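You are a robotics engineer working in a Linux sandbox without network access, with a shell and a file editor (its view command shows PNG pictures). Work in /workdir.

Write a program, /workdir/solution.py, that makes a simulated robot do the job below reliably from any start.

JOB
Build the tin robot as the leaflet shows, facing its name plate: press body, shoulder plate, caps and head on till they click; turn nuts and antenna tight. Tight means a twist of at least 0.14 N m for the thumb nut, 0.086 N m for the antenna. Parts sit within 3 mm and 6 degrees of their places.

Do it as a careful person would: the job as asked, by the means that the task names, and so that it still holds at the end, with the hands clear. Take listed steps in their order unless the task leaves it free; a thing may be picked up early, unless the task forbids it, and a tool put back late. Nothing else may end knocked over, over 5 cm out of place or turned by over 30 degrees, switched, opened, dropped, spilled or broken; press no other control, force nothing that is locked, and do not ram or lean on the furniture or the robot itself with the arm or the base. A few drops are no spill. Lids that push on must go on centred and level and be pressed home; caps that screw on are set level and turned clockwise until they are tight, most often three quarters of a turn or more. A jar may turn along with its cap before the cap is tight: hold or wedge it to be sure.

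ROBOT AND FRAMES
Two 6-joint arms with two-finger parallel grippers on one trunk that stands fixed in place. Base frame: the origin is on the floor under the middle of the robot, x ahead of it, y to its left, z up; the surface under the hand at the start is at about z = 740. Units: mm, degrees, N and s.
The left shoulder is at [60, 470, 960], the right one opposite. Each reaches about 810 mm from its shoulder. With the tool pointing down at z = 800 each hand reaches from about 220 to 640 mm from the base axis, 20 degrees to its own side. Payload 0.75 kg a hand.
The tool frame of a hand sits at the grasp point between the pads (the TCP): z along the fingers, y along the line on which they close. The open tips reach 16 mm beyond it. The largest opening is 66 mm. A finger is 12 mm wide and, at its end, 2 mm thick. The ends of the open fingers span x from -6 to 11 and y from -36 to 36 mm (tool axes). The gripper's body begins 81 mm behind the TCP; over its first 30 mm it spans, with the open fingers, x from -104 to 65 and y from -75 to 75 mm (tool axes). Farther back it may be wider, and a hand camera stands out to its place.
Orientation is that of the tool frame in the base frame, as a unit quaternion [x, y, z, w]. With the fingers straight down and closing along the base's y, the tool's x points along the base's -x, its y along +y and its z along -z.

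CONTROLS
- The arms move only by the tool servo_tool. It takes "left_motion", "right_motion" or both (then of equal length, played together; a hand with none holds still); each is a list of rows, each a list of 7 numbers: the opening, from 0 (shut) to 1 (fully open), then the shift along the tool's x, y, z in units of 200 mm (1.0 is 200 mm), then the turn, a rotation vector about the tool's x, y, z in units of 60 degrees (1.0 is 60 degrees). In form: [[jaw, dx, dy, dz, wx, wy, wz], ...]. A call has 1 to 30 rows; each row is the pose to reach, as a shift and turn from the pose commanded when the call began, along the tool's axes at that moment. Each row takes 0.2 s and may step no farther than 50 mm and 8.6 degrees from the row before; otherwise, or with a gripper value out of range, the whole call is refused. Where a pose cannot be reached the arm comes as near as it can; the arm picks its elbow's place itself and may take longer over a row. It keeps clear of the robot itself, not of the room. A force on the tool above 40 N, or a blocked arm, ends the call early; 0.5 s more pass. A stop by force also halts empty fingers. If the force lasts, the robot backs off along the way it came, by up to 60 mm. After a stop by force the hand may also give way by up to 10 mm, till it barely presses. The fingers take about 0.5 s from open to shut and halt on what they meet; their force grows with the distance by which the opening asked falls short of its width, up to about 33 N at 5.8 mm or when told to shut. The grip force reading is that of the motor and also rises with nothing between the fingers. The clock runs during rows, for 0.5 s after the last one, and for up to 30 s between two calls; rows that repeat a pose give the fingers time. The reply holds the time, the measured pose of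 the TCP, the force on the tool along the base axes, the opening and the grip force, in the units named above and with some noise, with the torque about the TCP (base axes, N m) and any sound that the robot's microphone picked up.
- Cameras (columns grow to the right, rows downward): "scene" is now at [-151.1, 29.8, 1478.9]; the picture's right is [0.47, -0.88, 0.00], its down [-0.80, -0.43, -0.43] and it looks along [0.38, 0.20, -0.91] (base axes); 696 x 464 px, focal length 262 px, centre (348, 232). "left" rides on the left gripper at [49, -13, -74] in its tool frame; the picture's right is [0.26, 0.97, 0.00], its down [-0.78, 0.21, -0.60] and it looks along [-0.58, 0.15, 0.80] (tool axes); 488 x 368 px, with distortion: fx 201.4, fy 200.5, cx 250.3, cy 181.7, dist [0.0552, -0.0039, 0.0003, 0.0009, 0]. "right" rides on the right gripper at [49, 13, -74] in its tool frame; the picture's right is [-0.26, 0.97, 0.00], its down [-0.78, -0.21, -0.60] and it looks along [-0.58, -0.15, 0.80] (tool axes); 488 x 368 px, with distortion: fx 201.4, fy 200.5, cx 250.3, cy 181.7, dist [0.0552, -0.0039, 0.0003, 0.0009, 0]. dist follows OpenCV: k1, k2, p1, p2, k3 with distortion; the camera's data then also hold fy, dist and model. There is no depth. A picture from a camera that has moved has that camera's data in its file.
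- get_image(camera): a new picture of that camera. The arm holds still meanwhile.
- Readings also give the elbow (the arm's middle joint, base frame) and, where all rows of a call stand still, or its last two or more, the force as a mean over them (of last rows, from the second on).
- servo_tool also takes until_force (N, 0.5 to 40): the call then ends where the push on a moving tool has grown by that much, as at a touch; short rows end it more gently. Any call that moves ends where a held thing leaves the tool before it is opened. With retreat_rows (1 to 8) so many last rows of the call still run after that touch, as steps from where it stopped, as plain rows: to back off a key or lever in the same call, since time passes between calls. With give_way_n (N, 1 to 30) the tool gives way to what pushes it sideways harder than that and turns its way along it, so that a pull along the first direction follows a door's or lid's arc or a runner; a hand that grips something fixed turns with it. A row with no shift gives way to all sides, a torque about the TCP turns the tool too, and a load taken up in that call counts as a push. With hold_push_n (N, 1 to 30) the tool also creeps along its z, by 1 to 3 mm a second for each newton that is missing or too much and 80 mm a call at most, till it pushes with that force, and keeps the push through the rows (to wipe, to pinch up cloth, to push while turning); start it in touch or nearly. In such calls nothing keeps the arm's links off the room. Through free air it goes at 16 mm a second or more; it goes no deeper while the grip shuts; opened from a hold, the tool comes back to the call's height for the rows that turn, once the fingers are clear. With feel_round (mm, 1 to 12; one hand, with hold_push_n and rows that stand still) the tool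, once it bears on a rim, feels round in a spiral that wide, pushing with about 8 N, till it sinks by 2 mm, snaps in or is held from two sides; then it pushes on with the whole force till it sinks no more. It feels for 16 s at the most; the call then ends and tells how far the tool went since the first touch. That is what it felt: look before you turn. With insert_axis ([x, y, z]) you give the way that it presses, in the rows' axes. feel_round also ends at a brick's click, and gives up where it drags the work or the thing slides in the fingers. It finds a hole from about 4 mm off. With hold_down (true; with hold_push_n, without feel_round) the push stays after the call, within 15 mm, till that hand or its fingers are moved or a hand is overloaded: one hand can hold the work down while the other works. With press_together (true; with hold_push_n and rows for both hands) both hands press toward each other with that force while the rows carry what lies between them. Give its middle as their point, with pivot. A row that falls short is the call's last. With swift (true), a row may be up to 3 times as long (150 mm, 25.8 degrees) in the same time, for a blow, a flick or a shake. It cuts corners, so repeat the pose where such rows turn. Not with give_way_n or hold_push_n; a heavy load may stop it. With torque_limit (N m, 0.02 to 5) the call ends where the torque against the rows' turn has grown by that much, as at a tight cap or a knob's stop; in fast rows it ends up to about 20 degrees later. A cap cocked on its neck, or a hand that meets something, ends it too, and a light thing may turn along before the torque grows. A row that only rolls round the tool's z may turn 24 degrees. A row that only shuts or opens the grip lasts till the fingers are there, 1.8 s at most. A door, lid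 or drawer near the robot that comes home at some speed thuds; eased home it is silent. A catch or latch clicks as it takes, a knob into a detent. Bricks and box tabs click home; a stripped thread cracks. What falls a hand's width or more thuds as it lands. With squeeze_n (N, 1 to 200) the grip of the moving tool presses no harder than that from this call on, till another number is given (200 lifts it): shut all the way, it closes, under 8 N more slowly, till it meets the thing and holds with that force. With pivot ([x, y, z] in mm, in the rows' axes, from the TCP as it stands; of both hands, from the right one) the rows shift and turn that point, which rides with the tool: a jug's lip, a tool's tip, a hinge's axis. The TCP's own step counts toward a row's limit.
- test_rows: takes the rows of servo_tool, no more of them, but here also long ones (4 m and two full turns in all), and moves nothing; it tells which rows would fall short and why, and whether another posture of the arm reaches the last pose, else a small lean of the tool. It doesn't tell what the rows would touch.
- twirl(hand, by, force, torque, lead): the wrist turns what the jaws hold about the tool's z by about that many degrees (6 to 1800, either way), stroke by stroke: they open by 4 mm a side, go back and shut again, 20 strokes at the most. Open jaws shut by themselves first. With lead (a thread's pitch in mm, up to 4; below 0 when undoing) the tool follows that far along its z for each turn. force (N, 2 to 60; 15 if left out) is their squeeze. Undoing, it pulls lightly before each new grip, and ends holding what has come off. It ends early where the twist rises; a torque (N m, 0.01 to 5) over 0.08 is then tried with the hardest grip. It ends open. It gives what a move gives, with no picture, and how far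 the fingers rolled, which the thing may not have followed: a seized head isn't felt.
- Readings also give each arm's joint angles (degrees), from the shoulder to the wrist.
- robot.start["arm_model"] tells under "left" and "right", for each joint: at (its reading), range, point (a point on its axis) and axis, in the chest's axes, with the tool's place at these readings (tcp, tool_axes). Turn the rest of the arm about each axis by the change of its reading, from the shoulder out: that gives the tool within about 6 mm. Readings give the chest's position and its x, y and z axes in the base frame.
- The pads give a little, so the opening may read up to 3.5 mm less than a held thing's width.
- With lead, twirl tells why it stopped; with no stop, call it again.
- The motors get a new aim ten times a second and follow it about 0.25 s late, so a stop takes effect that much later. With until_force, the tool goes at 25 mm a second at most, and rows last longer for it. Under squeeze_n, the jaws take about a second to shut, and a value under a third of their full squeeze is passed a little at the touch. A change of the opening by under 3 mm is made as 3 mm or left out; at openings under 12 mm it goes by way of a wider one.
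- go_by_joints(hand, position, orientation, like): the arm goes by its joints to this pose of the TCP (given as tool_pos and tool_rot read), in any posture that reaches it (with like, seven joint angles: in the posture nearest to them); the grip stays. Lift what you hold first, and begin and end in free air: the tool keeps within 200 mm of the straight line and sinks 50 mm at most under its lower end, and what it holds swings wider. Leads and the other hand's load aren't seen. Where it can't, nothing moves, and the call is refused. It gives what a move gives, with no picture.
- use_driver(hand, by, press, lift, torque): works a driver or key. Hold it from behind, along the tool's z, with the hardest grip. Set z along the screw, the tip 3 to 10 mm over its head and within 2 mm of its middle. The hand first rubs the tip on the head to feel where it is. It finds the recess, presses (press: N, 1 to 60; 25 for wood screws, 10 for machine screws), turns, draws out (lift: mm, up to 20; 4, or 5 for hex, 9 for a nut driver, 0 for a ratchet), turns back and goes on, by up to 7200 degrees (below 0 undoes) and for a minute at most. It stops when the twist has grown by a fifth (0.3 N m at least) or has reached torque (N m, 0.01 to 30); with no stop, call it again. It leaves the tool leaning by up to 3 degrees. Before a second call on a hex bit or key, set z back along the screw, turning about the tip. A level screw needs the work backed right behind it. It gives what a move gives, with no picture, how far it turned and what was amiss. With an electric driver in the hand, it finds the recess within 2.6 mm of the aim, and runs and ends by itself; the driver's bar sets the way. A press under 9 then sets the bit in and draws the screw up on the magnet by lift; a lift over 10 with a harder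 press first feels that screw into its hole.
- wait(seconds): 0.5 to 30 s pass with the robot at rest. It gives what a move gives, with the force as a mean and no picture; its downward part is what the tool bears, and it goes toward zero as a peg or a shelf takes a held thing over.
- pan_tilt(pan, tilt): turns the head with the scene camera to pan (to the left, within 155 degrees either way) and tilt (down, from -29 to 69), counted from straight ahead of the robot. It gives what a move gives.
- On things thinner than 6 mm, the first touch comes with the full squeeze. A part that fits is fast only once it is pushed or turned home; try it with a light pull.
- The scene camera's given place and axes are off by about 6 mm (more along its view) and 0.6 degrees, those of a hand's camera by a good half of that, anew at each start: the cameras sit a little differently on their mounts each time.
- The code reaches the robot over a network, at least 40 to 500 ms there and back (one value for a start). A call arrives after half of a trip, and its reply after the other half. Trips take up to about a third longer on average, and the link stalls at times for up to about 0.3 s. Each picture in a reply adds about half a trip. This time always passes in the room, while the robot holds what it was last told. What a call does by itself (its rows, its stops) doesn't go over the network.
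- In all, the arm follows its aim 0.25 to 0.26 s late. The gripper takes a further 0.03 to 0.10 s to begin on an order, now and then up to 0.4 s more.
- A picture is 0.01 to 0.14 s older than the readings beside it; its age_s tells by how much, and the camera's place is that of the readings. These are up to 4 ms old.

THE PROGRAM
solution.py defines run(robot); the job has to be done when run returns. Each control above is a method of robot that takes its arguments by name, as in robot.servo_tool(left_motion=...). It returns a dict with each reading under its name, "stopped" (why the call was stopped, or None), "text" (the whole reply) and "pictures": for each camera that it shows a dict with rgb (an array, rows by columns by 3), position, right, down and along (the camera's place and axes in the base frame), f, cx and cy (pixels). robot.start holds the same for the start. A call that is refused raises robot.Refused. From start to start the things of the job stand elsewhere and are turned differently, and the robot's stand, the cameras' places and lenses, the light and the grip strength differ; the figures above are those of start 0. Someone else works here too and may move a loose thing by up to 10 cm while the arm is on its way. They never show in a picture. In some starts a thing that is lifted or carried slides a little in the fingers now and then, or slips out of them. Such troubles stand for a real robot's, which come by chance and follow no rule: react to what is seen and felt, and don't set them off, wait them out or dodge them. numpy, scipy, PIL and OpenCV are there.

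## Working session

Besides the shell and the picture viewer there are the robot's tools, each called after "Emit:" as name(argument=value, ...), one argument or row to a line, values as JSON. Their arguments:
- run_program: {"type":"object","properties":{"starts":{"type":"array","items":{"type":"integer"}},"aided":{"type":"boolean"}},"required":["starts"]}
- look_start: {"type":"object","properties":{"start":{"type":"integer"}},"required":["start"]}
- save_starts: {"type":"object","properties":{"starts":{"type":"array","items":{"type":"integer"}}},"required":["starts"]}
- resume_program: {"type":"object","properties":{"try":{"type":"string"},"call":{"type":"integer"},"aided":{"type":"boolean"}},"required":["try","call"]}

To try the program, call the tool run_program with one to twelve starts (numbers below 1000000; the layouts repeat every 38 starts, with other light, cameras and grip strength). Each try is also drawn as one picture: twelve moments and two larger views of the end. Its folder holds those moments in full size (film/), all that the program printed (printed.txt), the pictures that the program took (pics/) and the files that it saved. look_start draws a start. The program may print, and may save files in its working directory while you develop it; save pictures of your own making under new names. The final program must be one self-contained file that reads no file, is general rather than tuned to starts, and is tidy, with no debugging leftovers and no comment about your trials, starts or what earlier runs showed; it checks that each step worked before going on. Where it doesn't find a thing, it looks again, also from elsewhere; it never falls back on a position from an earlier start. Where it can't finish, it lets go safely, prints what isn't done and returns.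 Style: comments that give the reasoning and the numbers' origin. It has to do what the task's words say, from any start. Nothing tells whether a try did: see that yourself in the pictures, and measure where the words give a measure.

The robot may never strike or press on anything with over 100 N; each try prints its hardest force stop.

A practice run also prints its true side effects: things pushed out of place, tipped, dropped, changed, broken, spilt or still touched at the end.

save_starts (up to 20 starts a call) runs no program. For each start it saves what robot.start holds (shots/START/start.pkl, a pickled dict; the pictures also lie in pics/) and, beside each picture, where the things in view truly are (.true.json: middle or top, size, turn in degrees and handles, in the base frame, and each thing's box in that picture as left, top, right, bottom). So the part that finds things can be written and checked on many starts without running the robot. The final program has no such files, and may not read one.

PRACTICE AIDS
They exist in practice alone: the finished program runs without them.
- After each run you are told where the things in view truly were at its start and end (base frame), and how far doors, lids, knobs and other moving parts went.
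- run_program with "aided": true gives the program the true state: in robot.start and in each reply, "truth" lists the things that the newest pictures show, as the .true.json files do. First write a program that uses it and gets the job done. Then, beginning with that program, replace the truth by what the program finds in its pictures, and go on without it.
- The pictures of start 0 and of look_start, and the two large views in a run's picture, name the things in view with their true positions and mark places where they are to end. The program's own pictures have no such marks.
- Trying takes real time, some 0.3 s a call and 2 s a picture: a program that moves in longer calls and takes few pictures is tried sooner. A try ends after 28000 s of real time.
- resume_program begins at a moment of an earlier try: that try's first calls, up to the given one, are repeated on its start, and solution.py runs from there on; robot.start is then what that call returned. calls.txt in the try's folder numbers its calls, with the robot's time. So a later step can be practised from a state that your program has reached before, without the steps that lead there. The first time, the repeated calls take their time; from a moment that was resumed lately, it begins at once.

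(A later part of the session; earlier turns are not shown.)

```bash
cd /workdir; cat src/e_arm.py; cat src/j_job.py
```

```text
# ---------------------------------------------------------------------------
# Moving an arm. Targets are true poses of the tool; the commands lead them by
# the joints' sag and friction.
# ---------------------------------------------------------------------------

class Trouble(Exception):
    """A step did not go as meant; the message says what was seen or felt."""


def floats(values):
    return np.asarray(values, float).tolist()


def finger_balls():
    """Balls (x, y, z, radius) that fill the finger on the tool's +y side, with its pad at y = 0."""
    balls = []
    for z in (15.2, 12, 8, 3, -4, -13, -24, -37, -52, -70):
        t = min((16.2 - z) / 71.2, 1)
        inner, outer = 6.8 * t, 1.8 + 29.2 * t
        r = (outer - inner) / 2
        balls += [(x, inner + r, z, r) for x in np.linspace(-1.3 - 24.7 * t + r, 8.6 + 16 * t - r, 3)]
    return np.array(balls)


FINGER_BALLS = finger_balls()
# The rail, the large camera, the small camera and the motors, each about 5 mm over size.
PALM_BALLS = np.array([(x, y, -99, 24) for x in (-16, 16) for y in (-55, -28, 0, 28, 55)]
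                      + [(-80, 0, -112, 36), (-48, 0, -128, 30), (52, -11, -84, 20), (52, 11, -84, 20),
                         (0, 0, -138, 42), (0, 0, -178, 42)], float)


def moved(T, balls):
    return np.c_[apply(T, balls[:, :3]), balls[:, 3]]


class Arm:
    ROW_SHIFT, ROW_TURN = 48.0, 8.2     # Just under what servo_tool allows a row.
    FULL, GIRTH = 66.0, 45.0            # The largest opening, and the radius of the arm's links.
    # Degrees that each joint gives for 1 N m, from the torque that is read against the joints' lag.
    GIVE = np.array([0.17, 0.135, 0.14, 0.7, 0.7, 4.0])

    def __init__(self, robot, side, belief):
        self.robot, self.side, self.belief = robot, side, belief
        self.linkage = Linkage(robot.start, side)
        self.tool = belief.add(TrueTool(self.linkage), TrueTool.SPREAD)
        self.take(robot.start)
        self.picture = Picture(robot.start['pictures'][side])
        self.told_mount = inv(self.linkage.tool(self.q)) @ self.picture.read
        self.mount = belief.add(Guess(self.told_mount), [2.5, 2.5, 3.5, 0.3, 0.3, 0.3])
        self.jaw, self.held, self.other = self.FULL, None, None
        self.bias, self.clicks = np.zeros(6), 0
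        self.lose_aim()

    @property
    def q(self):
        return self.tool.q

    @property
    def T(self):
        return self.tool.link()[0]

    def refine(self, q, read):
        """The joints are read to 0.1 degree, nearly 1 mm at the hand; the tool's pose tells them ten times finer."""
        T, slopes = self.linkage.slopes(q)
        q = q + np.linalg.solve(slopes.T @ slopes + 0.1 * np.eye(6), slopes.T @ to_step(inv(T) @ read))
        if self.q is not None:
            keep = np.r_[np.ones(18), np.full(6, math.exp(-np.abs(q - self.q).sum() / 150 - 0.002))]
            self.tool.value = self.tool.value * keep
            self.belief.loosen(self.tool, TrueTool.SPREAD * np.sqrt(1 - keep ** 2), keep)
        self.tool.q = q

    def take(self, reply):
        """Takes over the readings of a reply."""
        own = {key[len(self.side) + 1:]: value for key, value in reply.items() if key.startswith(self.side + '_')}
        self.refine(np.delete(own['joint angles'], 2), pose(own['tool_pos'], Rotation.from_quat(own['tool_rot']).as_matrix()))
        self.opening, self.grip_force = own['opening'], own['gripper_force']
        self.force = np.array(own.get('mean force', own['contact_force']), float)
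        self.twist = -self.T[:3, 2] @ own['ft_torque']      # Positive where something resists a clockwise roll.

    def call(self, control, **arguments):
        try:
            reply = getattr(self.robot, control)(**arguments)
        except self.robot.Refused as refusal:
            raise Trouble('%s was refused: %s' % (control, refusal))
        self.take(reply)
        self.other.take(reply)
        self.text = reply['text']
        self.clicks += 'heard' in self.text and any(sound in self.text.split('heard')[1] for sound in ('snap', 'click'))
        self.stopped = reply['stopped'] or next((key for key in reply if 'out of reach' in key), None)

    def shoot(self):
        self.picture = Picture(self.robot.get_image(camera=self.side)['pictures'][self.side], self.picture.table_tint)
        self.refine(self.q, self.picture.read @ inv(self.told_mount))
        return self.picture

    def balls(self, q=None, opening=None):
        """Balls that fill the arm; those of the fingers come first."""
        q = self.q if q is None else q
        T, _, points = self.linkage.frames(q + self.tool.value[:6])
        finger = FINGER_BALLS + [0, (self.opening if opening is None else opening) / 2, 0, 0]
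        links = np.r_[np.linspace(points[3], points[2], 7), np.linspace(points[2], points[1], 5)[1:3]]
        return np.r_[moved(self.tool.at(q)[0], np.r_[finger, finger * [1, -1, 1, 1], PALM_BALLS]),
                     np.c_[links, np.full(len(links), self.GIRTH)]]

    def posture(self, T, near=None, spare=4.0):
        """The readings for a true pose, or None. The wrist stays bent one way, clear of its dead point,
        and the elbow keeps 16 degrees of bend; `spare` degrees are left to the joints' limits."""
        found = [q for q in self.tool.readings(T, spare) if q[4] > 4 + 2 * spare and abs(q[3]) < 110
                 and q[2] - self.linkage.kink > 8 + 2 * spare]
        return found[0] if found and (near is None or np.abs(found[0] - near).max() < 60) else None

    def line(self, poses, step, near):
        """Readings along straight lines through true poses, `step` mm apart."""
        path = [near]
        for A, B in zip([poses[0]] + poses, poses):
            span = to_step(inv(A) @ B)
            n = math.ceil(max(np.linalg.norm(span[:3]) / step, np.linalg.norm(span[3:]) / min(6, 1 + step / 3), 1))
            for k in range(1, n + 1):
                path.append(self.posture(blend(A, B, k / n), path[-1], 0.5))
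                if path[-1] is None:
                    raise Trouble('a straight move is out of reach of the %s arm' % self.side)
        return path[1:]

    def command(self, q, lean):
        """The command that brings the joints to rest at q, when they come from the sides that `lean` tells."""
        sag, drag = self.linkage.sag_and_drag(q)
        return q - sag + lean * drag - self.bias

    def lose_aim(self):
        """After a call that set its own course, the command is taken to be where the arm would rest."""
        self.lean, self.sure = np.zeros(6), False
        self.aim = self.command(self.q, self.lean)

    def regain_aim(self):
        """Rows count from the last command, which a move by the joints makes known again. In free air only."""
        T = self.linkage.tool(self.aim)
        self.call('go_by_joints', hand=self.side, position=floats(T[:3, 3]), like=floats(np.insert(self.aim, 2, 0)),
                  orientation=floats(Rotation.from_matrix(T[:3, :3]).as_quat()))
        self.sure = not self.stopped

    def split(self, aims):
        """Puts in as many commands as it takes to keep each step within the limits of a row."""
        out, last = [], self.aim
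        for aim in aims:
            n = 1
            while True:
                between = np.linspace(last, aim, n + 1)
                poses = [self.linkage.tool(q) for q in between]
                steps = np.array([to_step(inv(A) @ B) for A, B in zip(poses, poses[1:])])
                excess = max(np.linalg.norm(steps[:, :3], axis=1).max() / self.ROW_SHIFT,
                             np.linalg.norm(steps[:, 3:], axis=1).max() / self.ROW_TURN)
                if excess <= 1:
                    break
                n = max(n + 1, int(n * excess))
            out += list(between[1:])
            last = aim
        return out

    def play(self, aims, jaw=None, **options):
        """Sends rows through these commands, with the opening in mm. Any early end is a Trouble."""
        self.jaw = self.jaw if jaw is None else min(jaw, self.FULL)
        aims = self.split(aims)
        while aims:
            start = inv(self.linkage.tool(self.aim))
            steps = np.array([to_step(start @ self.linkage.tool(aim)) for aim in aims[:30]])
            # A rotation vector wraps round at 180 degrees, so a call ends before that.
            steps = steps[np.logical_and.accumulate(np.linalg.norm(steps[:, 3:], axis=1) < 170)]
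            rows = np.c_[np.full(len(steps), self.jaw / self.FULL), steps / np.repeat([200, 60], 3)]
            self.call('servo_tool', **{self.side + '_motion': floats(rows)}, **options)
            self.aim, aims = aims[len(rows) - 1], aims[len(rows):]
            note_joints(self)
            if self.stopped:
                self.lose_aim()
                raise Trouble('the %s arm was stopped: %s' % (self.side, self.stopped))

    def lead(self, path, last):
        """The commands that draw the joints along a path of readings; a joint that hardly moves keeps its lean."""
        aims = []
        for q in path:
            moving = np.abs(q - last) > 0.15
            self.lean, last = np.where(moving, np.sign(q - last), self.lean), np.where(moving, q, last)
            aims.append(self.command(q, self.lean))
        return aims

    def glide(self, *poses, step=20.0, jaw=None):
        """Moves along straight lines."""
        self.play(self.lead(self.line([self.T, *poses], step, self.q)[1:], self.q), jaw)

    def land(self, start, end, step, jaw=None, free=True):
        """Moves from `start` to `end` so that it arrives within a millimetre.

        A joint stops anywhere within its band of friction, unless it is drawn there from a known side.
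        So every joint is first wound back beyond that band. A landing in free air also teaches the bias."""
        path = self.line([start, end], step, self.q)
        travel = path[-1] - path[0]
        self.lean = np.where(np.abs(travel) > [0.5, 0.1, 0.1, 0.5, 0.5, 0.5], np.sign(travel), [1, 1, 1, 1, 0, 1])
        back = self.command(path[0], -self.lean) - self.lean * np.maximum(0.3 - 0.3 * np.abs(travel), 0)
        self.play([back, back] + [self.command(q, self.lean) for q in path[1:]], jaw)
        if free and self.sure:
            self.bias += 0.3 * np.clip(self.q - path[-1], -0.4, 0.4)

    def bend(self, force):
        """What to add to the command for the tool to push with this force (N, base axes) and in no other way."""
        T, axes, points = self.linkage.frames(self.q)
        return self.GIVE * (np.cross(axes, T[:3, 3] - points) @ force) / 1000

    def grip(self, jaw, **options):
        self.play([self.aim], jaw, **options)

    def roll(self, by, rate, **options):
        """Turns the wrist alone, clockwise by so many degrees, `rate` to a row. Returns whether it was stopped."""
        count = max(math.ceil(abs(by) / rate), 1)
        rows = [[self.jaw / self.FULL, 0, 0, 0, 0, 0, float(by * k / count / 60)] for k in range(1, count + 1)]
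        self.call('servo_tool', **{self.side + '_motion': rows}, **options)
        self.aim = self.aim + [0, 0, 0, 0, 0, by * self.linkage.sign]
        if self.stopped:
            self.lose_aim()
        return bool(self.stopped)


# ---------------------------------------------------------------------------
# The job: the leaflet's steps in turn, each tried again from a fresh look when it fails.
# ---------------------------------------------------------------------------

class Job(Builder):
    TRIES = 7

    def choose(self, step):
        """The nearest loose part for the step, after a look at the table."""
        kin = [part for part in self.kit if part.kind == step.kind and not part.built]
        self.take_stock([])
        if not any(part in self.parts for part in kin):
            self.take_stock([part.root for part in kin])
        kin = [part for part in kin if part in self.parts]
        if not kin:
            raise Trouble('the %s was not found' % step.kind)
        return min(kin, key=lambda part: np.linalg.norm(part.centre - self.left.linkage.shoulder))

    def set_up(self):
        self.take_stock(self.kit)
        if not self.built('stand').guess:
            raise Trouble('the stand was not found')
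        self.prepare_site()
        note_stage(self, 'set up')

    def carry_out(self, step):
        """Takes up the step where the last attempt left it."""
        arm, viewers = self.left, []
        if not (step.part and step.part.built):
            if not arm.held:
                step.part = self.choose(step)
                self.fetch(step.part, self.final_grasps(step))
                arm.clicks = 0
                note_stage(self, 'held ' + step.kind)
            viewers = self.put_on(step)
            if step.finish == 'press':
                self.press(step)
            if step.finish == 'screw':
                self.seat(step, [0.3, 0.3, 1, 0.3, 0.3, 1], step.stop)
            else:
                self.leave(step)
        elif step.finish == 'screw':
            if not self.hover(step):
                raise Trouble('the left hand can not get at the %s again' % step.kind)
            self.locate(step, [arm])
            self.take_hold(step)
        if step.finish == 'screw':
            self.screw(step)
        elif not self.verify(step, viewers):
            self.look_for(step)
        self.park(self.right)
        step.done = True
        note_stage(self, 'done ' + step.kind)

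    def look_for(self, step):
        """The part is not seen in its place. If it isn't on the table either, the light has hidden it."""
        part = step.part
        part.built = False
        self.lose(part)
        self.take_stock([part])
        if part.guess:
            raise Trouble('the %s has fallen off' % part.kind)
        print('The %s is not clearly seen in its place, but it is nowhere else.' % part.kind)
        self.seat(step, [0.7, 0.7, 1.5, 0.7, 0.7, 2.5])

    def straighten(self):
        """Tightening the antenna swings the head round in its neck; the arms have as much play."""
        for step in reversed(self.steps):
            if step.kind in SWINGING:
                self.belief.loosen(step.part.guess, [0.7, 0.7, 0.7, 1, 1, 3])
                self.verify(step, [])

    def back_off(self, arm):
        """Draws an empty hand out from between things, along its fingers if it can."""
        if arm.jaw < arm.opening + 2:
            arm.grip(arm.opening + 12)
        if self.gaps(arm, arm.balls(), self.obstacles()).min() < 15:
            for T in (arm.T @ shift(0, 0, -35), raised(arm.T, 35)):
                if arm.posture(T, arm.q, 0.5) is not None:
                    arm.glide(T, step=10)
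                    break

    def recover(self, thorough):
        """Brings both hands into free air, empty. What came from the rack can't stand, so it is kept at first."""
        step = next((step for step in self.steps if not step.done), None)
        for arm in self.arms:
            part = arm.held
            if part and self.empty(arm):
                self.lose(part)
            if not arm.held:
                self.back_off(arm)
            elif step and part is step.part and self.built(step.host).guess:
                distance, error = self.whereabouts(step)
                if distance < step.gates[0] + self.HOVER and np.linalg.norm(error[:3]) < 15:
                    self.draw_out(step)
        for arm in self.arms:
            if arm.held and (thorough or arm.held.kind not in RACKED):
                self.put_away(arm)

    def attempt(self, action, *arguments):
        for tries in range(self.TRIES):
            try:
                if tries:
                    self.recover(tries > 1)
                return action(*arguments)
            except (Trouble, ArithmeticError, LookupError, ValueError) as trouble:
                print('Trouble: %s.' % trouble)
                note_error(trouble)
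                note_stage(self, 'TROUBLE %s' % trouble)
        raise Trouble('it failed %d times over' % self.TRIES)

    def finish(self):
        self.recover(True)
        for arm in self.arms:
            self.park(arm)

    def run(self):
        try:
            self.attempt(self.set_up)
            for step in self.steps:
                if not step.done:
                    self.attempt(self.carry_out, step)
            self.attempt(self.straighten)
            print('The robot is built.')
        except Trouble as trouble:
            left = [step.kind for step in self.steps if not step.done] or ['the squaring of the head']
            print('Giving up, as %s. Not done: %s.' % (trouble, ', '.join(left)))
        try:
            self.attempt(self.finish)
        except Trouble:
            print('The hands could not be taken clear.')


def run(robot):
    Job(robot).run()
```

```bash
cd /workdir; cat src/h_handle.py; cat src/b_parts.py
```

```text
# ---------------------------------------------------------------------------
# Picking parts up and setting them down, till the left hand holds one as it is to go on.
# ---------------------------------------------------------------------------

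PAD = np.array([3.0, 0.0, 12.2])    # The middle of the pads in the tool's axes, 4 mm from the fingertips.
STEEPEST = 56                       # With more lean than this, the cameras come down to the table.


class Grip:
    """Two faces to take a part by. A grip that isn't `final` only serves to move or turn the part.

    A `flat` grip is for a thin part that has fallen over: the fingertips' corners take it by its edges.
    With it, the part has to be let go `short` of its place, as the fingers are in the way."""

    def __init__(self, centre, axis, width, final=True, room=22.0, pad=PAD, flat=False, short=0.0):
        self.centre, self.axis, self.width, self.final = np.array(centre, float), axis, width, final
        self.room, self.pad, self.flat, self.short = room, pad, flat, short


ON_AXIS = PAD * [0, 1, 1]           # What is to be twirled has to sit on the wrist's axis.
GRIPS = {
    # A rod slips out of the narrow fingertips when the stand is slid, so it is taken 16 mm deeper, and aslant.
    'stand': [Grip((s * 22, 6, 41), X, 5.6, room=14, pad=PAD - 16 * Z) for s in BOTH],
    'foot': [Grip((0, 0, 9), Y, 56.4), Grip((0, 0, 9), X, 31.4, False)],
    'leg': [Grip((0, 0, 36), X, 24), Grip((0, 0, 41), X, 24, False, pad=PAD + 1.5 * Z)],
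    'hip': [Grip((0, 0, 9.8), Y, 45.1, room=12)],
    'nut': [Grip((0, 0, 8.5), X, 19.4, pad=ON_AXIS)],
    # The body lies on its only side that is narrow enough for the fingers, so it is turned by a side wall.
    'body': [Grip((0, 0, 62), Y, 56)] + [Grip((x, y, z), X, 4, False, 18) for y, z, x in product((-12, 12), (66, 6), (-38, 38))],
    'motor': [Grip((0, 0, 30), X, 35.2), Grip((0, 0, 30), Y, 25.3), Grip((0, 0, 17), X, 35.2, False),
              Grip((0, 0, 17), Y, 25.3, False)],
    # Held at the outer end of its wing, the key leaves room for a hand that leans over the body.
    'key': [Grip((2, 0, 4), Y, 3.8), Grip((6, 0, 9), Y, 3.8), Grip((0, 0, 10), X, 25.4, room=14, flat=True, short=11.5)],
    'panel': [Grip((0, 0, 30), Y, 3.8), Grip((0, 0, 29), X, 55.8, flat=True)],
    'shoulder': [Grip((0, 0, 29), Y, 11.8), Grip((0, 0, 29), X, 11.8)],
    'arm': [Grip((0, 0, 8.5), X, 20.8), Grip((0, -30, 8), X, 14.3, False)],
    'cap': [Grip((0, 0, 6.5), X, 21)],
    'ring': [Grip((0, 0, 6), X, 29.8)],
    # The pads have to cover the head's round ears, or they slide off them.
    'head': [Grip((0, 0, 28), Y, 41.6), Grip((0, 0, 20.3), X, 53.8, False, pad=PAD - 5 * Z)],
    'crown': [Grip((0, 0, 6), X, 31.4)],
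    'antenna': [Grip((0, 0, 8.5), X, 17.4, pad=ON_AXIS)],
}


class Grasp:
    """A grip with a direction for the hand; H is the tool's pose in the part's frame.

    The hand is spun about the part's z, skewed off the faces, and tilted about the line that it shuts on.
    A slewed grasp is also turned off the faces about the direction `up`; it only serves to fetch a far part nearer."""

    def __init__(self, grip, spin, tilt, skew=0, slew=0, up=Z, room=None):
        self.grip, self.spin, self.tilt, self.skew, self.slew = grip, spin, tilt, skew, slew
        self.across = turn(Z, spin)[:3, :3] @ grip.axis
        axes = turn(up, slew)[:3, :3] @ np.c_[np.cross(self.across, -Z), self.across, -Z]
        self.H = pose(grip.centre, axes) @ turn(X, skew) @ turn(Y, tilt) @ shift(*-grip.pad)
        self.gape = min(grip.width / math.cos(slew * RAD) + (room or grip.room) + 0.3 * abs(slew), Arm.FULL)


@cache
def grasps(kind):
    spins = range(0, 360, ROUND if REPEAT.get(kind) == ROUND or kind == 'stand' else 180)
    # What stands in the rack can't be turned, but has some play in its slot; a skew gives 20 mm more reach.
    skews = (0, -6, 6) if kind in RACKED else (0,)
    tilts = [*range(-170, 181, 10), -55, -45, 45, 55]
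    return [Grasp(grip, spin, tilt, skew) for grip in GRIPS[kind] for spin in spins for tilt in tilts for skew in skews
            if not grip.flat or abs(tilt) >= 40 and not skew]


class Handler(Finder):
    BACK = 45.0     # The hand looks from this far before a grasp, and leaves by as much.

    def tool_for(self, P, grasp):
        """The tool's pose for a grasp, lifted where a fingertip would come within 1.3 mm of the table."""
        T = P @ grasp.H
        lowest = apply(T, [(x, y * grasp.grip.width / 2, 16.2) for x in (-1.3, 8.6) for y in BOTH])[:, 2].min()
        return raised(T, np.clip(TABLE_Z + 1.3 - lowest, 0, 7 if grasp.grip.flat else 3))

    def room(self, arm, part, P, grasp, obstacles):
        """The readings for a grasp of the part at P, and the least gap on the way in; None if it can't be done."""
        T = self.tool_for(P, grasp)
        q = arm.posture(T)
        if q is None:
            return None
        way = [q] + [arm.posture(U, q, 2.0) for U in (T @ shift(0, 0, -20), T @ shift(0, 0, -self.BACK), raised(T, 30))]
        if any(p is None for p in way):
            return None
        gape = grasp.gape
        balls = np.concatenate([arm.balls(p, gape) for p in way[:3]])
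        if balls[:, 2].min() < TABLE_Z + 1.5 or part.shape.gaps(apply(inv(P), balls[:, :3]), balls[:, 3]).min() < 0:
            return None
        # The fingertips may come close to the table; for this test they are lifted off it.
        balls[:, 2] = np.maximum(balls[:, 2], np.where(balls[:, 3] < 5, TABLE_Z + 12, 0))
        gap = self.gaps(arm, balls, obstacles, ()).min()
        return (q, gap) if gap > 2.5 else None

    def holds(self, arm, part, P, obstacles, options):
        """Yields those of the grasps that the arm can take the part by, with their costs; upright and near ones first."""
        if not options:
            return
        tools = P @ np.array([g.H for g in options])
        wrists = tools[:, :3, 3] - tools[:, :3, 2] * arm.linkage.hand - arm.linkage.shoulder
        lean, span = np.degrees(np.arccos(np.clip(-tools[:, 2, 2], -1, 1))), np.linalg.norm(wrists, axis=1)
        # The camera is best on the shoulder's side of the hand, where the wrist's roll is in its middle.
        roll = np.abs(wrap(np.degrees(np.arctan2(-tools[:, 1, 0], -tools[:, 0, 0]) - np.arctan2(wrists[:, 1], wrists[:, 0]))))
        costs = lean + 0.1 * roll + 0.3 * np.maximum(span - 560, 0) + 0.2 * np.maximum(300 - span, 0)
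        costs += [6 * abs(grasp.skew) + abs(grasp.slew) + 3 * GRIPS[part.kind].index(grasp.grip)
                  + 100 * grasp.grip.flat for grasp in options]
        for k in np.argsort(costs):
            if lean[k] < STEEPEST and span[k] < 605 and abs(tools[k, 2, 1]) < 0.2:
                found = self.room(arm, part, P, options[k], obstacles)
                if found:
                    yield costs[k] + 3 * max(10 - found[1], 0), options[k]

    def best_holds(self, arm, part, obstacles, options, count=8):
        return sorted(islice(self.holds(arm, part, part.T, obstacles, options), count), key=lambda hold: hold[0])

    def spots(self, part, arm, obstacles):
        """Free places on the table for the part: near it, and well within the left arm's reach."""
        grid = np.stack(np.meshgrid(np.arange(200, 720, 15.0), np.arange(-600, 850, 15.0)), -1).reshape(-1, 2)
        radius = np.linalg.norm(np.sort(part.shape.high - part.shape.low)[1:]) / 2
        grid = grid[self.beyond_table(grid) < -min(radius, 35) - 20]
        P, gaps = np.c_[grid, np.full(len(grid), TABLE_Z + 10)], np.full(len(grid), 30.0)
        for T, shape in obstacles:
            gaps = np.minimum(gaps, shape.gaps(apply(inv(T), P), np.full(len(P), radius)))
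        reach, own = (np.linalg.norm(grid - a.linkage.shoulder[:2], axis=1) for a in (self.left, arm))
        costs = (0.15 * np.linalg.norm(grid - part.centre[:2], axis=1) - 2 * gaps + np.maximum(reach - 520, 0)
                 + 0.5 * np.maximum(320 - reach, 0) + 0.3 * np.maximum(own - 560, 0))
        chosen = []
        for k in np.argsort(costs):
            if gaps[k] > 10 and own[k] < 720 and all(np.linalg.norm(grid[k] - spot) > 35 for spot in chosen):
                chosen.append(grid[k])
                if len(chosen) == 30:
                    break
        return chosen

    def places(self, arm, part, grasp, up, spot, obstacles):
        """Yields the poses in which the arm can set the part down from this grasp, with `up` upward."""
        if grasp.H[:3, 2] @ up > -math.cos(STEEPEST * RAD):
            return
        options = []
        for yaw in range(0, 360, 20):
            P = shift(*spot) @ turn(Z, yaw) @ resting(part.shape, up)
            T = P @ grasp.H
            if np.linalg.norm(T[:3, 3] - T[:3, 2] * arm.linkage.hand - arm.linkage.shoulder) < 605:
                q = arm.posture(T)
                if q is not None:
                    options.append((abs(q[3]) + 0.3 * abs(q[5]) + 2 * max(45 - q[2], 0) + max(30 - q[4], 0), yaw, P))
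        for _, _, P in sorted(options)[:10]:
            found = self.room(arm, part, P, grasp, obstacles)
            if found and found[1] > 6:
                yield P

    def next_move(self, part, finals, keep_out=(), ignored=()):
        """The arm and the grasp for the part's next move, and where to set it down (None: it stays in the hand).

        `finals` are the grasps that the part can go on with. With `keep_out`, it only has to leave those shapes.
        Returns None if no move gains anything."""
        obstacles = self.obstacles([part, part.host, *ignored])
        if not keep_out:
            for _, grasp in self.best_holds(self.left, part, obstacles, finals):
                return self.left, grasp, None
        up, later, every = part.T[2, :3], self.obstacles([part]) + list(keep_out), grasps(part.kind)
        righting = [grasp for grasp in every if grasp.H[2, 2] < -math.cos(52 * RAD)]

        def upright(grasp):
            # Where the hand would have to lean by over 45 degrees, the part is set down aslant and rocks upright.
            way = -grasp.H[:3, 2]
            return turn(np.cross(Z, way), angle_between(way, Z) - 40)[:3, 2] if way[2] < 0.7 else Z

        def can(arms, P, options):
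            return any(next(self.holds(arm, part, P, later, options), None) for arm in arms)

        def nearer(P):
            reach, was = (np.linalg.norm((T[:3, 3] - self.left.linkage.shoulder)[:2]) for T in (P, part.T))
            return up[2] < 0.9 or bool(keep_out) or reach < was - 40 or can([self.left], P, every[::7]) and not can([self.left], part.T, every)

        # In the order of how much a move gains: which grasps serve, which way is up then, and what must hold there.
        aims = [(righting, upright, lambda P: can([self.left], P, finals)), (righting, upright, nearer)]
        if part.kind in RACKED and up[2] < 0.9:
            aims = [(every, lambda grasp: up, lambda P: can([self.left], P, finals))]
        if up[2] < -0.5:
            aims.append((every, lambda grasp: unit(-grasp.H[:3, 2] * [1, 1, 0]), lambda P: True))
        if up[2] < 0.9:
            aims.append((every, lambda grasp: up, lambda P: can(self.arms, P, righting)))
        slewed = (Grasp(g.grip, g.spin, g.tilt, 0, slew, up) for g in every for slew in (0, -15, 15, -30, 30, -45, 45)
                  if abs(g.across @ up) < 0.1 and g.H[:3, 2] @ up < -0.5 and (g.grip.width > 5 or not slew) and part.host is None)
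        aims.append((slewed, lambda grasp: up, lambda P: can(self.arms, P, righting)))
        for options, upward, serves in aims:
            options = list(options)
            picks = [(cost, arm, grasp) for arm in self.arms for cost, grasp in self.best_holds(arm, part, obstacles, options)]
            # A hand that leans reaches farther, so such grasps are tried too, after the best.
            picks += [(cost + 100, arm, grasp) for arm in self.arms for cost, grasp in
                      self.best_holds(arm, part, obstacles, [g for g in options if abs(g.tilt) >= 30], 4)]
            spots = {arm: self.spots(part, arm, later) for arm in {pick[1] for pick in picks}}
            for first, last in ((0, 4), (4, 30)):
                for _, arm, grasp in sorted(picks, key=lambda pick: pick[0]):
                    for spot in spots[arm][first:last]:
                        tries = 1 if REPEAT.get(part.kind) == ROUND and upward(grasp) is Z else 5
                        for P in islice(self.places(arm, part, grasp, upward(grasp), spot, later), tries):
                            if serves(settled(part.shape, P)):
                                return arm, grasp, P
        return None

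    def sight(self, arm, part, search):
        """Measures a loose part from where the hand is."""
        self.belief.loosen(part.guess, [1, 1, 0, 0, 0, 1.5] if part.host is None else np.full(6, 0.3))
        together = [part] + [part.host] * (part.host is not None)
        if self.look([arm], together, reaches=(8, 4, 2), search=search)[part] < FOUND + 0.1:
            if part.built and part.host:
                raise Trouble('the %s is not seen in its place' % part.kind)
            self.seek(arm, part)

    def close_on(self, arm, part, grasp):
        """Grips the part. Returns False, with the hand still empty, if the part isn't where it was."""
        planned, grip = part.T, grasp.grip
        self.park(arm.other)
        self.travel(arm, arm.posture(self.tool_for(planned, grasp) @ shift(0, 0, -self.BACK), None, 0.5), Arm.FULL)
        for search in (24, 0, 0):
            before = part.T
            self.sight(arm, part, search)
            T = self.tool_for(part.T, grasp)
            if (np.linalg.norm(part.centre - apply(planned, part.shape.centre)) > 25
                    or not self.room(arm, part, part.T, grasp, self.obstacles([part, part.host]))):
                return False
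            change = to_step(inv(before) @ part.T)
            if np.linalg.norm(change[:3]) < 3 and np.linalg.norm(change[3:]) < 6:
                break
            arm.glide(T @ shift(0, 0, -35))
        part.ups = RESTS[part.kind]
        # On a part that lies flat, the fingertips brush the table.
        T = raised(T, -2 * grip.flat)
        arm.land(T @ shift(0, 0, -30), T, 5, grasp.gape, not grip.flat)
        miss = to_step(inv(T) @ arm.T)
        note('  grasp miss', miss, arm.force, arm.bias)
        if miss[2] < -4 - grip.flat:
            arm.glide(T @ shift(0, 0, -self.BACK))
            raise Trouble('the fingers met something on the way to the %s' % part.kind)
        arm.grip(0)
        for height in (2, 4):
            # Fingers that stay too wide have caught a wider step of the part, just below the grip.
            if arm.opening > grip.width + 1.5 and not grasp.slew and not grip.flat:
                note('  too wide', arm.opening)
                arm.grip(grasp.gape)
                arm.land(raised(T, height + 8), raised(T, height), 3)
                arm.grip(0)
        # The pads give, so the opening reads up to 3.5 mm under the width.
        if not max(grip.width - 5, 0.3) < arm.opening < (grasp.gape - 3 if grasp.slew else grip.width + 1.5):
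            width = arm.opening
            arm.grip(grasp.gape)
            arm.glide(arm.T @ shift(0, 0, -self.BACK))
            raise Trouble('the fingers shut to %.1f mm on the %s' % (width, part.kind))
        return True

    def pick(self, arm, part, grasp):
        if not self.close_on(arm, part, grasp):
            return False
        # The shutting fingers centre the part and square it up.
        held, grip = inv(arm.T) @ part.T, grasp.grip
        middle, across = apply(held, grip.centre), held[:3, :3] @ grasp.across
        squared = turn(np.cross(across, Y), angle_between(across, Y) * (0.6 if grasp.slew else 1))
        held = shift(middle[0], 0, middle[2]) @ squared @ shift(*-middle) @ held
        self.put(part, arm, held, [1.2, 0.3, 0.8, 1.5, 2, 1], grip.pad)
        arm.grasp = grasp
        arm.glide(raised(arm.T, 30), step=10)
        self.gauge([arm], part)
        return True

    def empty(self, arm):
        width = arm.grasp.grip.width
        return arm.opening < max(min(width - 6, 0.7 * width), 0.3)

    def gauge(self, viewers, part, beside=(), enough=0.62):
        """Measures how the part sits in the hand. Till `enough` of its edges are found, it tries slides and swings."""
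        arm = part.host
        if self.empty(arm):
            raise Trouble('the %s has left the fingers' % part.kind)
        if arm.grasp.slew:
            return
        for viewer in viewers:
            viewer.shoot()
        self.belief.loosen(part.guess, [0.6, 0.1, 0.6, 0.5, 1, 0.3])
        start, results = self.belief.save(), []
        slides = [(0, 0, 0)] + [(x, z, a) for a in (0, -12, 12) for x, z in ((0, 4), (4, 2), (-4, 2), (0, 8), (0, -4))]
        for x, z, angle in slides:
            self.belief.restore(start)
            if results:
                self.belief.loosen(part.guess, [2, 0.5, 2, 2, 6, 2])
                part.guess.move([x, 0, z, 0, angle, 0])
            results.append((self.fit(viewers, [part, *beside], (8, 4, 2))[part], self.belief.save()))
            if results[-1][0] > enough:
                break
            if len(results) == 1 and part in self.hidden:
                return
        found, best = max(results, key=lambda result: result[0] + 0.08 * (result is results[0]))
        self.belief.restore(best)
        note('  in hand', to_step(arm.grasp.H @ inv(arm.T) @ part.T), arm.opening)
        if found < FOUND:
            raise Trouble('the %s is not seen in the fingers' % part.kind)

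    def let_go(self, arm, gape, back):
        arm.grip(gape)
        arm.glide(arm.T @ shift(0, 0, -back), step=12)

    def lowered(self, arm, P):
        """The part's pose P, turned about the upright so that the hand keeps the heading that was planned for it."""
        M = P @ arm.grasp.H @ inv(arm.T) @ arm.held.T @ inv(P)
        middle = shift(*apply(P, arm.held.shape.centre))
        return middle @ turn(Z, heading([M[0, 0] + M[1, 1], M[1, 0] - M[0, 1]])) @ inv(middle) @ P

    def set_down(self, arm, P, blind=False):
        part = arm.held
        start = arm.posture(raised(self.lowered(arm, P) @ inv(part.T) @ arm.T, 25), None, 0.5)
        if start is None:
            raise Trouble('the %s can not be set down as it is held' % part.kind)
        self.travel(arm, start)
        if not blind:
            self.gauge([arm], part)
        P = self.lowered(arm, P)
        T = P @ inv(part.T) @ arm.T
        # It is aimed 1 mm into the table, so that the part surely stands before the fingers open.
        arm.land(raised(T, 15), raised(T, -1), 3, free=False)
        note('  set down miss', to_step(inv(T) @ arm.T), arm.force)
        P = shift(*((part.centre - apply(P, part.shape.centre)) * [1, 1, 0])) @ P
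        self.lay(part, settled(part.shape, P), 2, 3 + abs(arm.grasp.slew) / 2)
        self.let_go(arm, arm.grasp.gape, self.BACK)
        if part.kind in RACKED and part.T[2, 2] > 0.5:
            self.lose(part)
            raise Trouble('the %s had to be laid on the table' % part.kind)

    def put_away(self, arm):
        """Sets down what the hand holds, whichever way it can; how it then lies has to be seen anew."""
        part = arm.held
        obstacles = self.obstacles()
        spots = self.spots(part, arm, obstacles)
        for up in [Z, *RESTS[part.kind]]:
            for P in islice((P for spot in spots for P in self.places(arm, part, arm.grasp, up, spot, obstacles)), 1):
                self.set_down(arm, P, blind=True)
                part.ups = RESTS[part.kind]
                return
        raise Trouble('there is no place to set the %s down' % part.kind)

    def loose(self):
        return [part for part in self.parts if part.host is None and not part.built and part.kind != 'rack']

    def upright_grasps(self, part):
        return [g for g in grasps(part.kind) if g.grip.final and not g.tilt]

    def make_room(self, part, finals, keep_out):
        """Moves away a loose neighbour that keeps the hands from the part. Returns False if there is none."""
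        others = [other for other in self.loose() if other is not part]
        move = self.next_move(part, finals, keep_out, others)
        hands_room = [(shift(*part.centre[:2], TABLE_Z), Shape(rod(360, 0, 100, BLACK)))]
        for other in others if move else []:
            if not self.room(move[0], part, part.T, move[1], [(other.T, other.shape)]):
                note('blocker', other.kind, other.centre)
                self.fetch(other, self.upright_grasps(other), [*keep_out, *hands_room], False)
                return True
        return False

    def fetch(self, part, finals, keep_out=(), may_clear=True):
        """Moves the part till the left hand holds it by a final grasp, or till it has left the shapes `keep_out`."""
        for _ in range(8):
            move = self.next_move(part, finals, keep_out)
            if move is None:
                if may_clear and self.make_room(part, finals, keep_out):
                    continue
                raise Trouble('no hand can get at the %s' % part.kind)
            arm, grasp, place = move
            note('move', part.kind, arm.side, grasp.grip.centre, grasp.spin, grasp.tilt, grasp.slew, part.centre, place is not None and place[:3, 3])
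            if self.pick(arm, part, grasp):
                if place is None:
                    return
                self.set_down(arm, place)
                if keep_out:
                    return
        raise Trouble('the %s could not be brought to hand' % part.kind)


# ---------------------------------------------------------------------------
# The parts, as measured in close pictures. Each frame has its origin in the
# middle of the part's bottom, z up, the robot's front toward -y and its key
# side toward +x. Outlines are up to 0.8 mm under size, as the edges are bevelled.
# ---------------------------------------------------------------------------

TABLE, RED, BLUE, YELLOW, BRASS, ORANGE, BLACK, STEEL, CREAM, WOOD, HOLE, FINGER = range(12)
TABLE_Z = 740.0
PIXEL_CENTRE = 0.5
EDGE_NOISE = 1.0
SWELL, SLIDE = 0.4, 0.15
FOUND = 0.4
FRONT, REAR, RIGHT, LEFT, UNDER = turn(X, 90), turn(X, -90), turn(Y, 90), turn(Y, -90), turn(X, 180)
BOTH = (-1, 1)


def hole(diameter, x, y, z, weight=1.0):
    return Mark(circle(diameter / 2, 16), HOLE, shift(x, y, z), weight)


def wall(w, d, z0, z1, x, y):
    return box(w, d, z0, z1, BLUE, x, y, crease=0, outline=0)


def claw():
    a = np.array([-50, -20, 20, 60, 90, 120, 160, 200, 230]) * RAD
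    outline = np.c_[np.cos(a), np.sin(a)] * 13.8 + [0, -65.4]
    return Solid([(5, outline), (11, outline)], RED, crease=0, outline=0.3)


def dome(radius, z0, z1):
    a = np.array([0, 20, 40, 60, 80]) * RAD
    return [(0, radius)] + list(zip(z0 + (z1 - z0) * np.sin(a), radius * np.cos(a)))


def finger(side):
    """A finger with its pad at y = 0, in the tool's axes: a wedge, the bulge of its hinge, and its root."""
    mirror = np.diag([1.0, side, 1, 1])

    def section(x0, x1, y0, y1):
        return np.array([[x1, y1], [x0, y1], [x0, y0], [x1, y0]])

    root = section(-23, 24, 7.3, 25.8)
    return Shape(Solid([(-55, section(-26, 23, 6.8, 31)), (16.2, section(-1.3, 8.6, 0, 1.8))], FINGER, mirror, crease=0),
                 rod(19, 12, 25.8, FINGER, at=mirror @ shift(18, 0, -49.5) @ REAR, n=20, crease=0),
                 Solid([(-85, root), (-55, root)], FINGER, mirror, crease=0, outline=0))


FINGERS = {side: finger(side) for side in BOTH}
PALM = Shape(box(74, 150, -115, -81, FINGER), box(70, 50, -140, -81, FINGER, x=-69), box(70, 70, -220, -115, FINGER),
             box(30, 50, -100, -68, FINGER, x=50))
# The robot's own deck in the base frame, as far as test_rows reports it.
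DECK = Shape(box(600, 1200, 0, 837, BLACK, x=-121))
# The leaflet leans back by 30 degrees from its foot line, which lies along y; its prop is behind it.
LEAFLET = Shape(Solid([(0, rect(230, 440) + [110, 0]), (270, rect(8, 440) + [154, 0])], CREAM))
SHAPES = {
    'stand': Shape(box(129.1, 99.2, 2.5, 14.7, BLACK, corner=2, crease=0.3),
                   *[rod(5.6, 15, 100, STEEL, s * 22, 6, n=12) for s in BOTH],
                   *[rod(4.5, 15, 24, STEEL, s * 22, -18, n=12, outline=0.5) for s in BOTH]),
    'foot': Shape(box(31.4, 56.4, 0.6, 16, RED, corner=4.7), hole(7, 0, 11.6, 16),
                  *[Mark(rect(22, 3), STEEL, shift(0, y, 16.3)) for y in (-9, -15, -21)]),
    'leg': Shape(rod(24, 0.5, 46, STEEL, crease=1), hole(6.7, 0, 0, 46)),
    'hip': Shape(box(80, 56, 0, 4.3, YELLOW, corner=1), box(69, 45.1, 4.3, 11, YELLOW),
                 *[hole(6.7, s * 22, 0, 11) for s in BOTH]),
    'nut': Shape(rod(19.4, 0.4, 14, BRASS), hole(6.5, 0, 0, 14)),
    'body': Shape(box(80, 56, 0, 72, BLUE, corner=3, hides=False), wall(74, 50, 26, 45.4, 0, 0), wall(74, 8.5, 45, 65, 0, -20.4),
                  *[wall(78, 3.8, 0, 72, 0, s * 26) for s in BOTH], *[wall(3.8, 54, 0, 72, s * 38, 0) for s in BOTH],
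                  Mark(rect(12.6, 12.6), BRASS, shift(40, 3.8, 47.5) @ RIGHT), Mark(rect(12, 12), BLACK, shift(40.2, 3.8, 47.5) @ RIGHT, 0),
                  Mark(rect(40, 13), STEEL, shift(0, -28, 13.5) @ FRONT, 0), Mark(rect(44, 27), HOLE, shift(0, -28, 46.5) @ FRONT, 0),
                  Mark(rect(72.2, 48.4), BLUE, shift(0, 0, 72), 0.5), Mark(rect(72.2, 48.4), BLUE, UNDER, 0.5)),
    'motor': Shape(box(35.2, 25.3, 0.2, 34, BRASS), Mark(np.array([[2, -6], [14.2, 0], [2, 6]]), RED, shift(0, 0, 34)),
                   Mark(rect(5.7, 5.7), HOLE, shift(17.7, 0, 18.5) @ RIGHT)),
    'key': Shape(box(25.4, 36, -1.9, 1.9, STEEL, corner=9.4, at=FRONT), box(42, 3.6, -1.8, 1.8, STEEL, x=-33.7)),
    'panel': Shape(box(55.8, 3.8, 0, 35.2, CREAM),
                   *[Mark(rect(6.4, 6.4), colour, shift(x, -2, 8.8) @ FRONT)
                     for x, colour in ((-13.3, RED), (-4.4, YELLOW), (13.3, BLUE))]),
    'rack': Shape(box(149.8, 44, 0, 14, WOOD, corner=1), box(7.5, 13.6, 14, 26.6, WOOD, 12.2, crease=0.2, outline=0.3)),
    'shoulder': Shape(box(124, 56, 6.2, 11.8, RED, corner=5), box(72, 48, 0, 6.2, RED, outline=0.3, crease=0),
                      *[box(8, 8, 11.8, 27.6, STEEL, s * 52) for s in BOTH],
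                      *[rod(5.2, 27.6, 35.4, STEEL, s * 52, n=12) for s in BOTH],
                      rod(18.5, 11.8, 21.1, STEEL), box(11.8, 11.8, 21.1, 32.8, STEEL)),
    'arm': Shape(box(20.8, 22.7, 0, 15.8, BLUE, corner=2.8), Mark(rect(8.9, 8.9), HOLE, shift(0, 0, 15.8)),
                 rod(14.3, 11.4, 54, STEEL, at=shift(0, 0, 8) @ FRONT, n=12, outline=0.4, crease=0), claw()),
    'cap': Shape(lathe(dome(10.5, 8.4, 15.8), YELLOW, crease=0)),
    'ring': Shape(rod(29.8, 0.6, 10, BLACK), Mark(circle(10), BLACK, shift(0, 0, 10)), hole(19, 0, 0, 10.2, 0)),
    'head': Shape(box(47.8, 41.6, 0, 37, BLUE, corner=4.5), rod(5.3, 37, 54.8, STEEL, n=12),
                  *[rod(13.1, 23.9, 26.9, RED, at=shift(0, 0, 20.3) @ side, n=16) for side in (LEFT, RIGHT)],
                  *[Mark(circle(5.5, 12), YELLOW, shift(s * 11, -20.8, 24) @ FRONT, 0) for s in BOTH],
                  Mark(rect(28, 7), HOLE, shift(0, -20.8, 8.5) @ FRONT, 0), Mark(rect(12.6, 12.6), HOLE, UNDER, 0.5)),
    'crown': Shape(lathe([(0, 15.7), (8.4, 15.7), (10, 13.8)], ORANGE), hole(6.1, 0, 0, 10)),
    'antenna': Shape(rod(17.4, 0.3, 13.6, STEEL), rod(2.8, 13.6, 38, STEEL, n=8, crease=0), ball(9.4, 41, RED),
                     Mark(circle(3.3, 16), HOLE, UNDER)),
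}

TWINS = ('foot', 'leg', 'nut', 'arm', 'cap')
RACKED = {'key': (55, 0, 23), 'panel': (-39.5, 0, 4)}       # Where these two stand in the rack's slot.
# After how many degrees about its z a part looks the same again; ROUND parts are tried in steps of 15.
ROUND = 15
REPEAT = {'stand': 360, 'leg': ROUND, 'nut': ROUND, 'cap': ROUND, 'ring': ROUND, 'crown': ROUND, 'antenna': ROUND,
          'hip': 180, 'shoulder': 180}
ENDS_ALIKE = ('leg', 'nut', 'ring')
SWINGING = ('head', 'arm')      # Their square holes leave them some 5 degrees of play each way.
# The directions of each part that can be upward as it lies on the table, first the one in which such a kit is
# laid out. The antenna's ball sinks by 8 degrees.
RESTS = {'stand': [Z], 'rack': [Z], 'foot': [Z, -Z, X, -X], 'leg': [Z, Y], 'hip': [Z, -Z], 'nut': [Z, Y],
         'body': [Y, Z, -Y, -Z, X, -X], 'motor': [Z, Y, -Y, X, -X, -Z], 'key': [Y], 'panel': [-Y, Y, Z],
         'shoulder': [Z], 'arm': [Z, -Z], 'cap': [Z], 'ring': [Z, Y], 'head': [Y, -Y, Z], 'crown': [Z, -Z],
         'antenna': [turn(X, -8)[:3, 1], Z]}


def resting(shape, up):
    """The pose of a shape on the table, with its direction `up` upward and its middle over the origin."""
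    R = turn(np.cross(up, Z) if abs(up[2]) < 0.9999 else X, angle_between(up, Z))
    # The outlines of standing parts begin just above their bottoms, where the edges are bevelled.
    bottom = 0 if up[2] > 0.999 and shape.low[2] >= 0 else apply(R, shape.vertices)[:, 2].min()
    return shift(*-apply(R, shape.centre)[:2], TABLE_Z - bottom) @ R


def settled(shape, P):
    """Where a part comes to rest when it is let go at P: one that leans a little rocks upright."""
    up = P[2, :3]
    if not 0.9 < up[2] < 0.9999:
        return P
    R = turn(np.cross(P[:3, 2], Z), angle_between(up, Z)) @ P
    return pose([*P[:2, 3], TABLE_Z], R)
```

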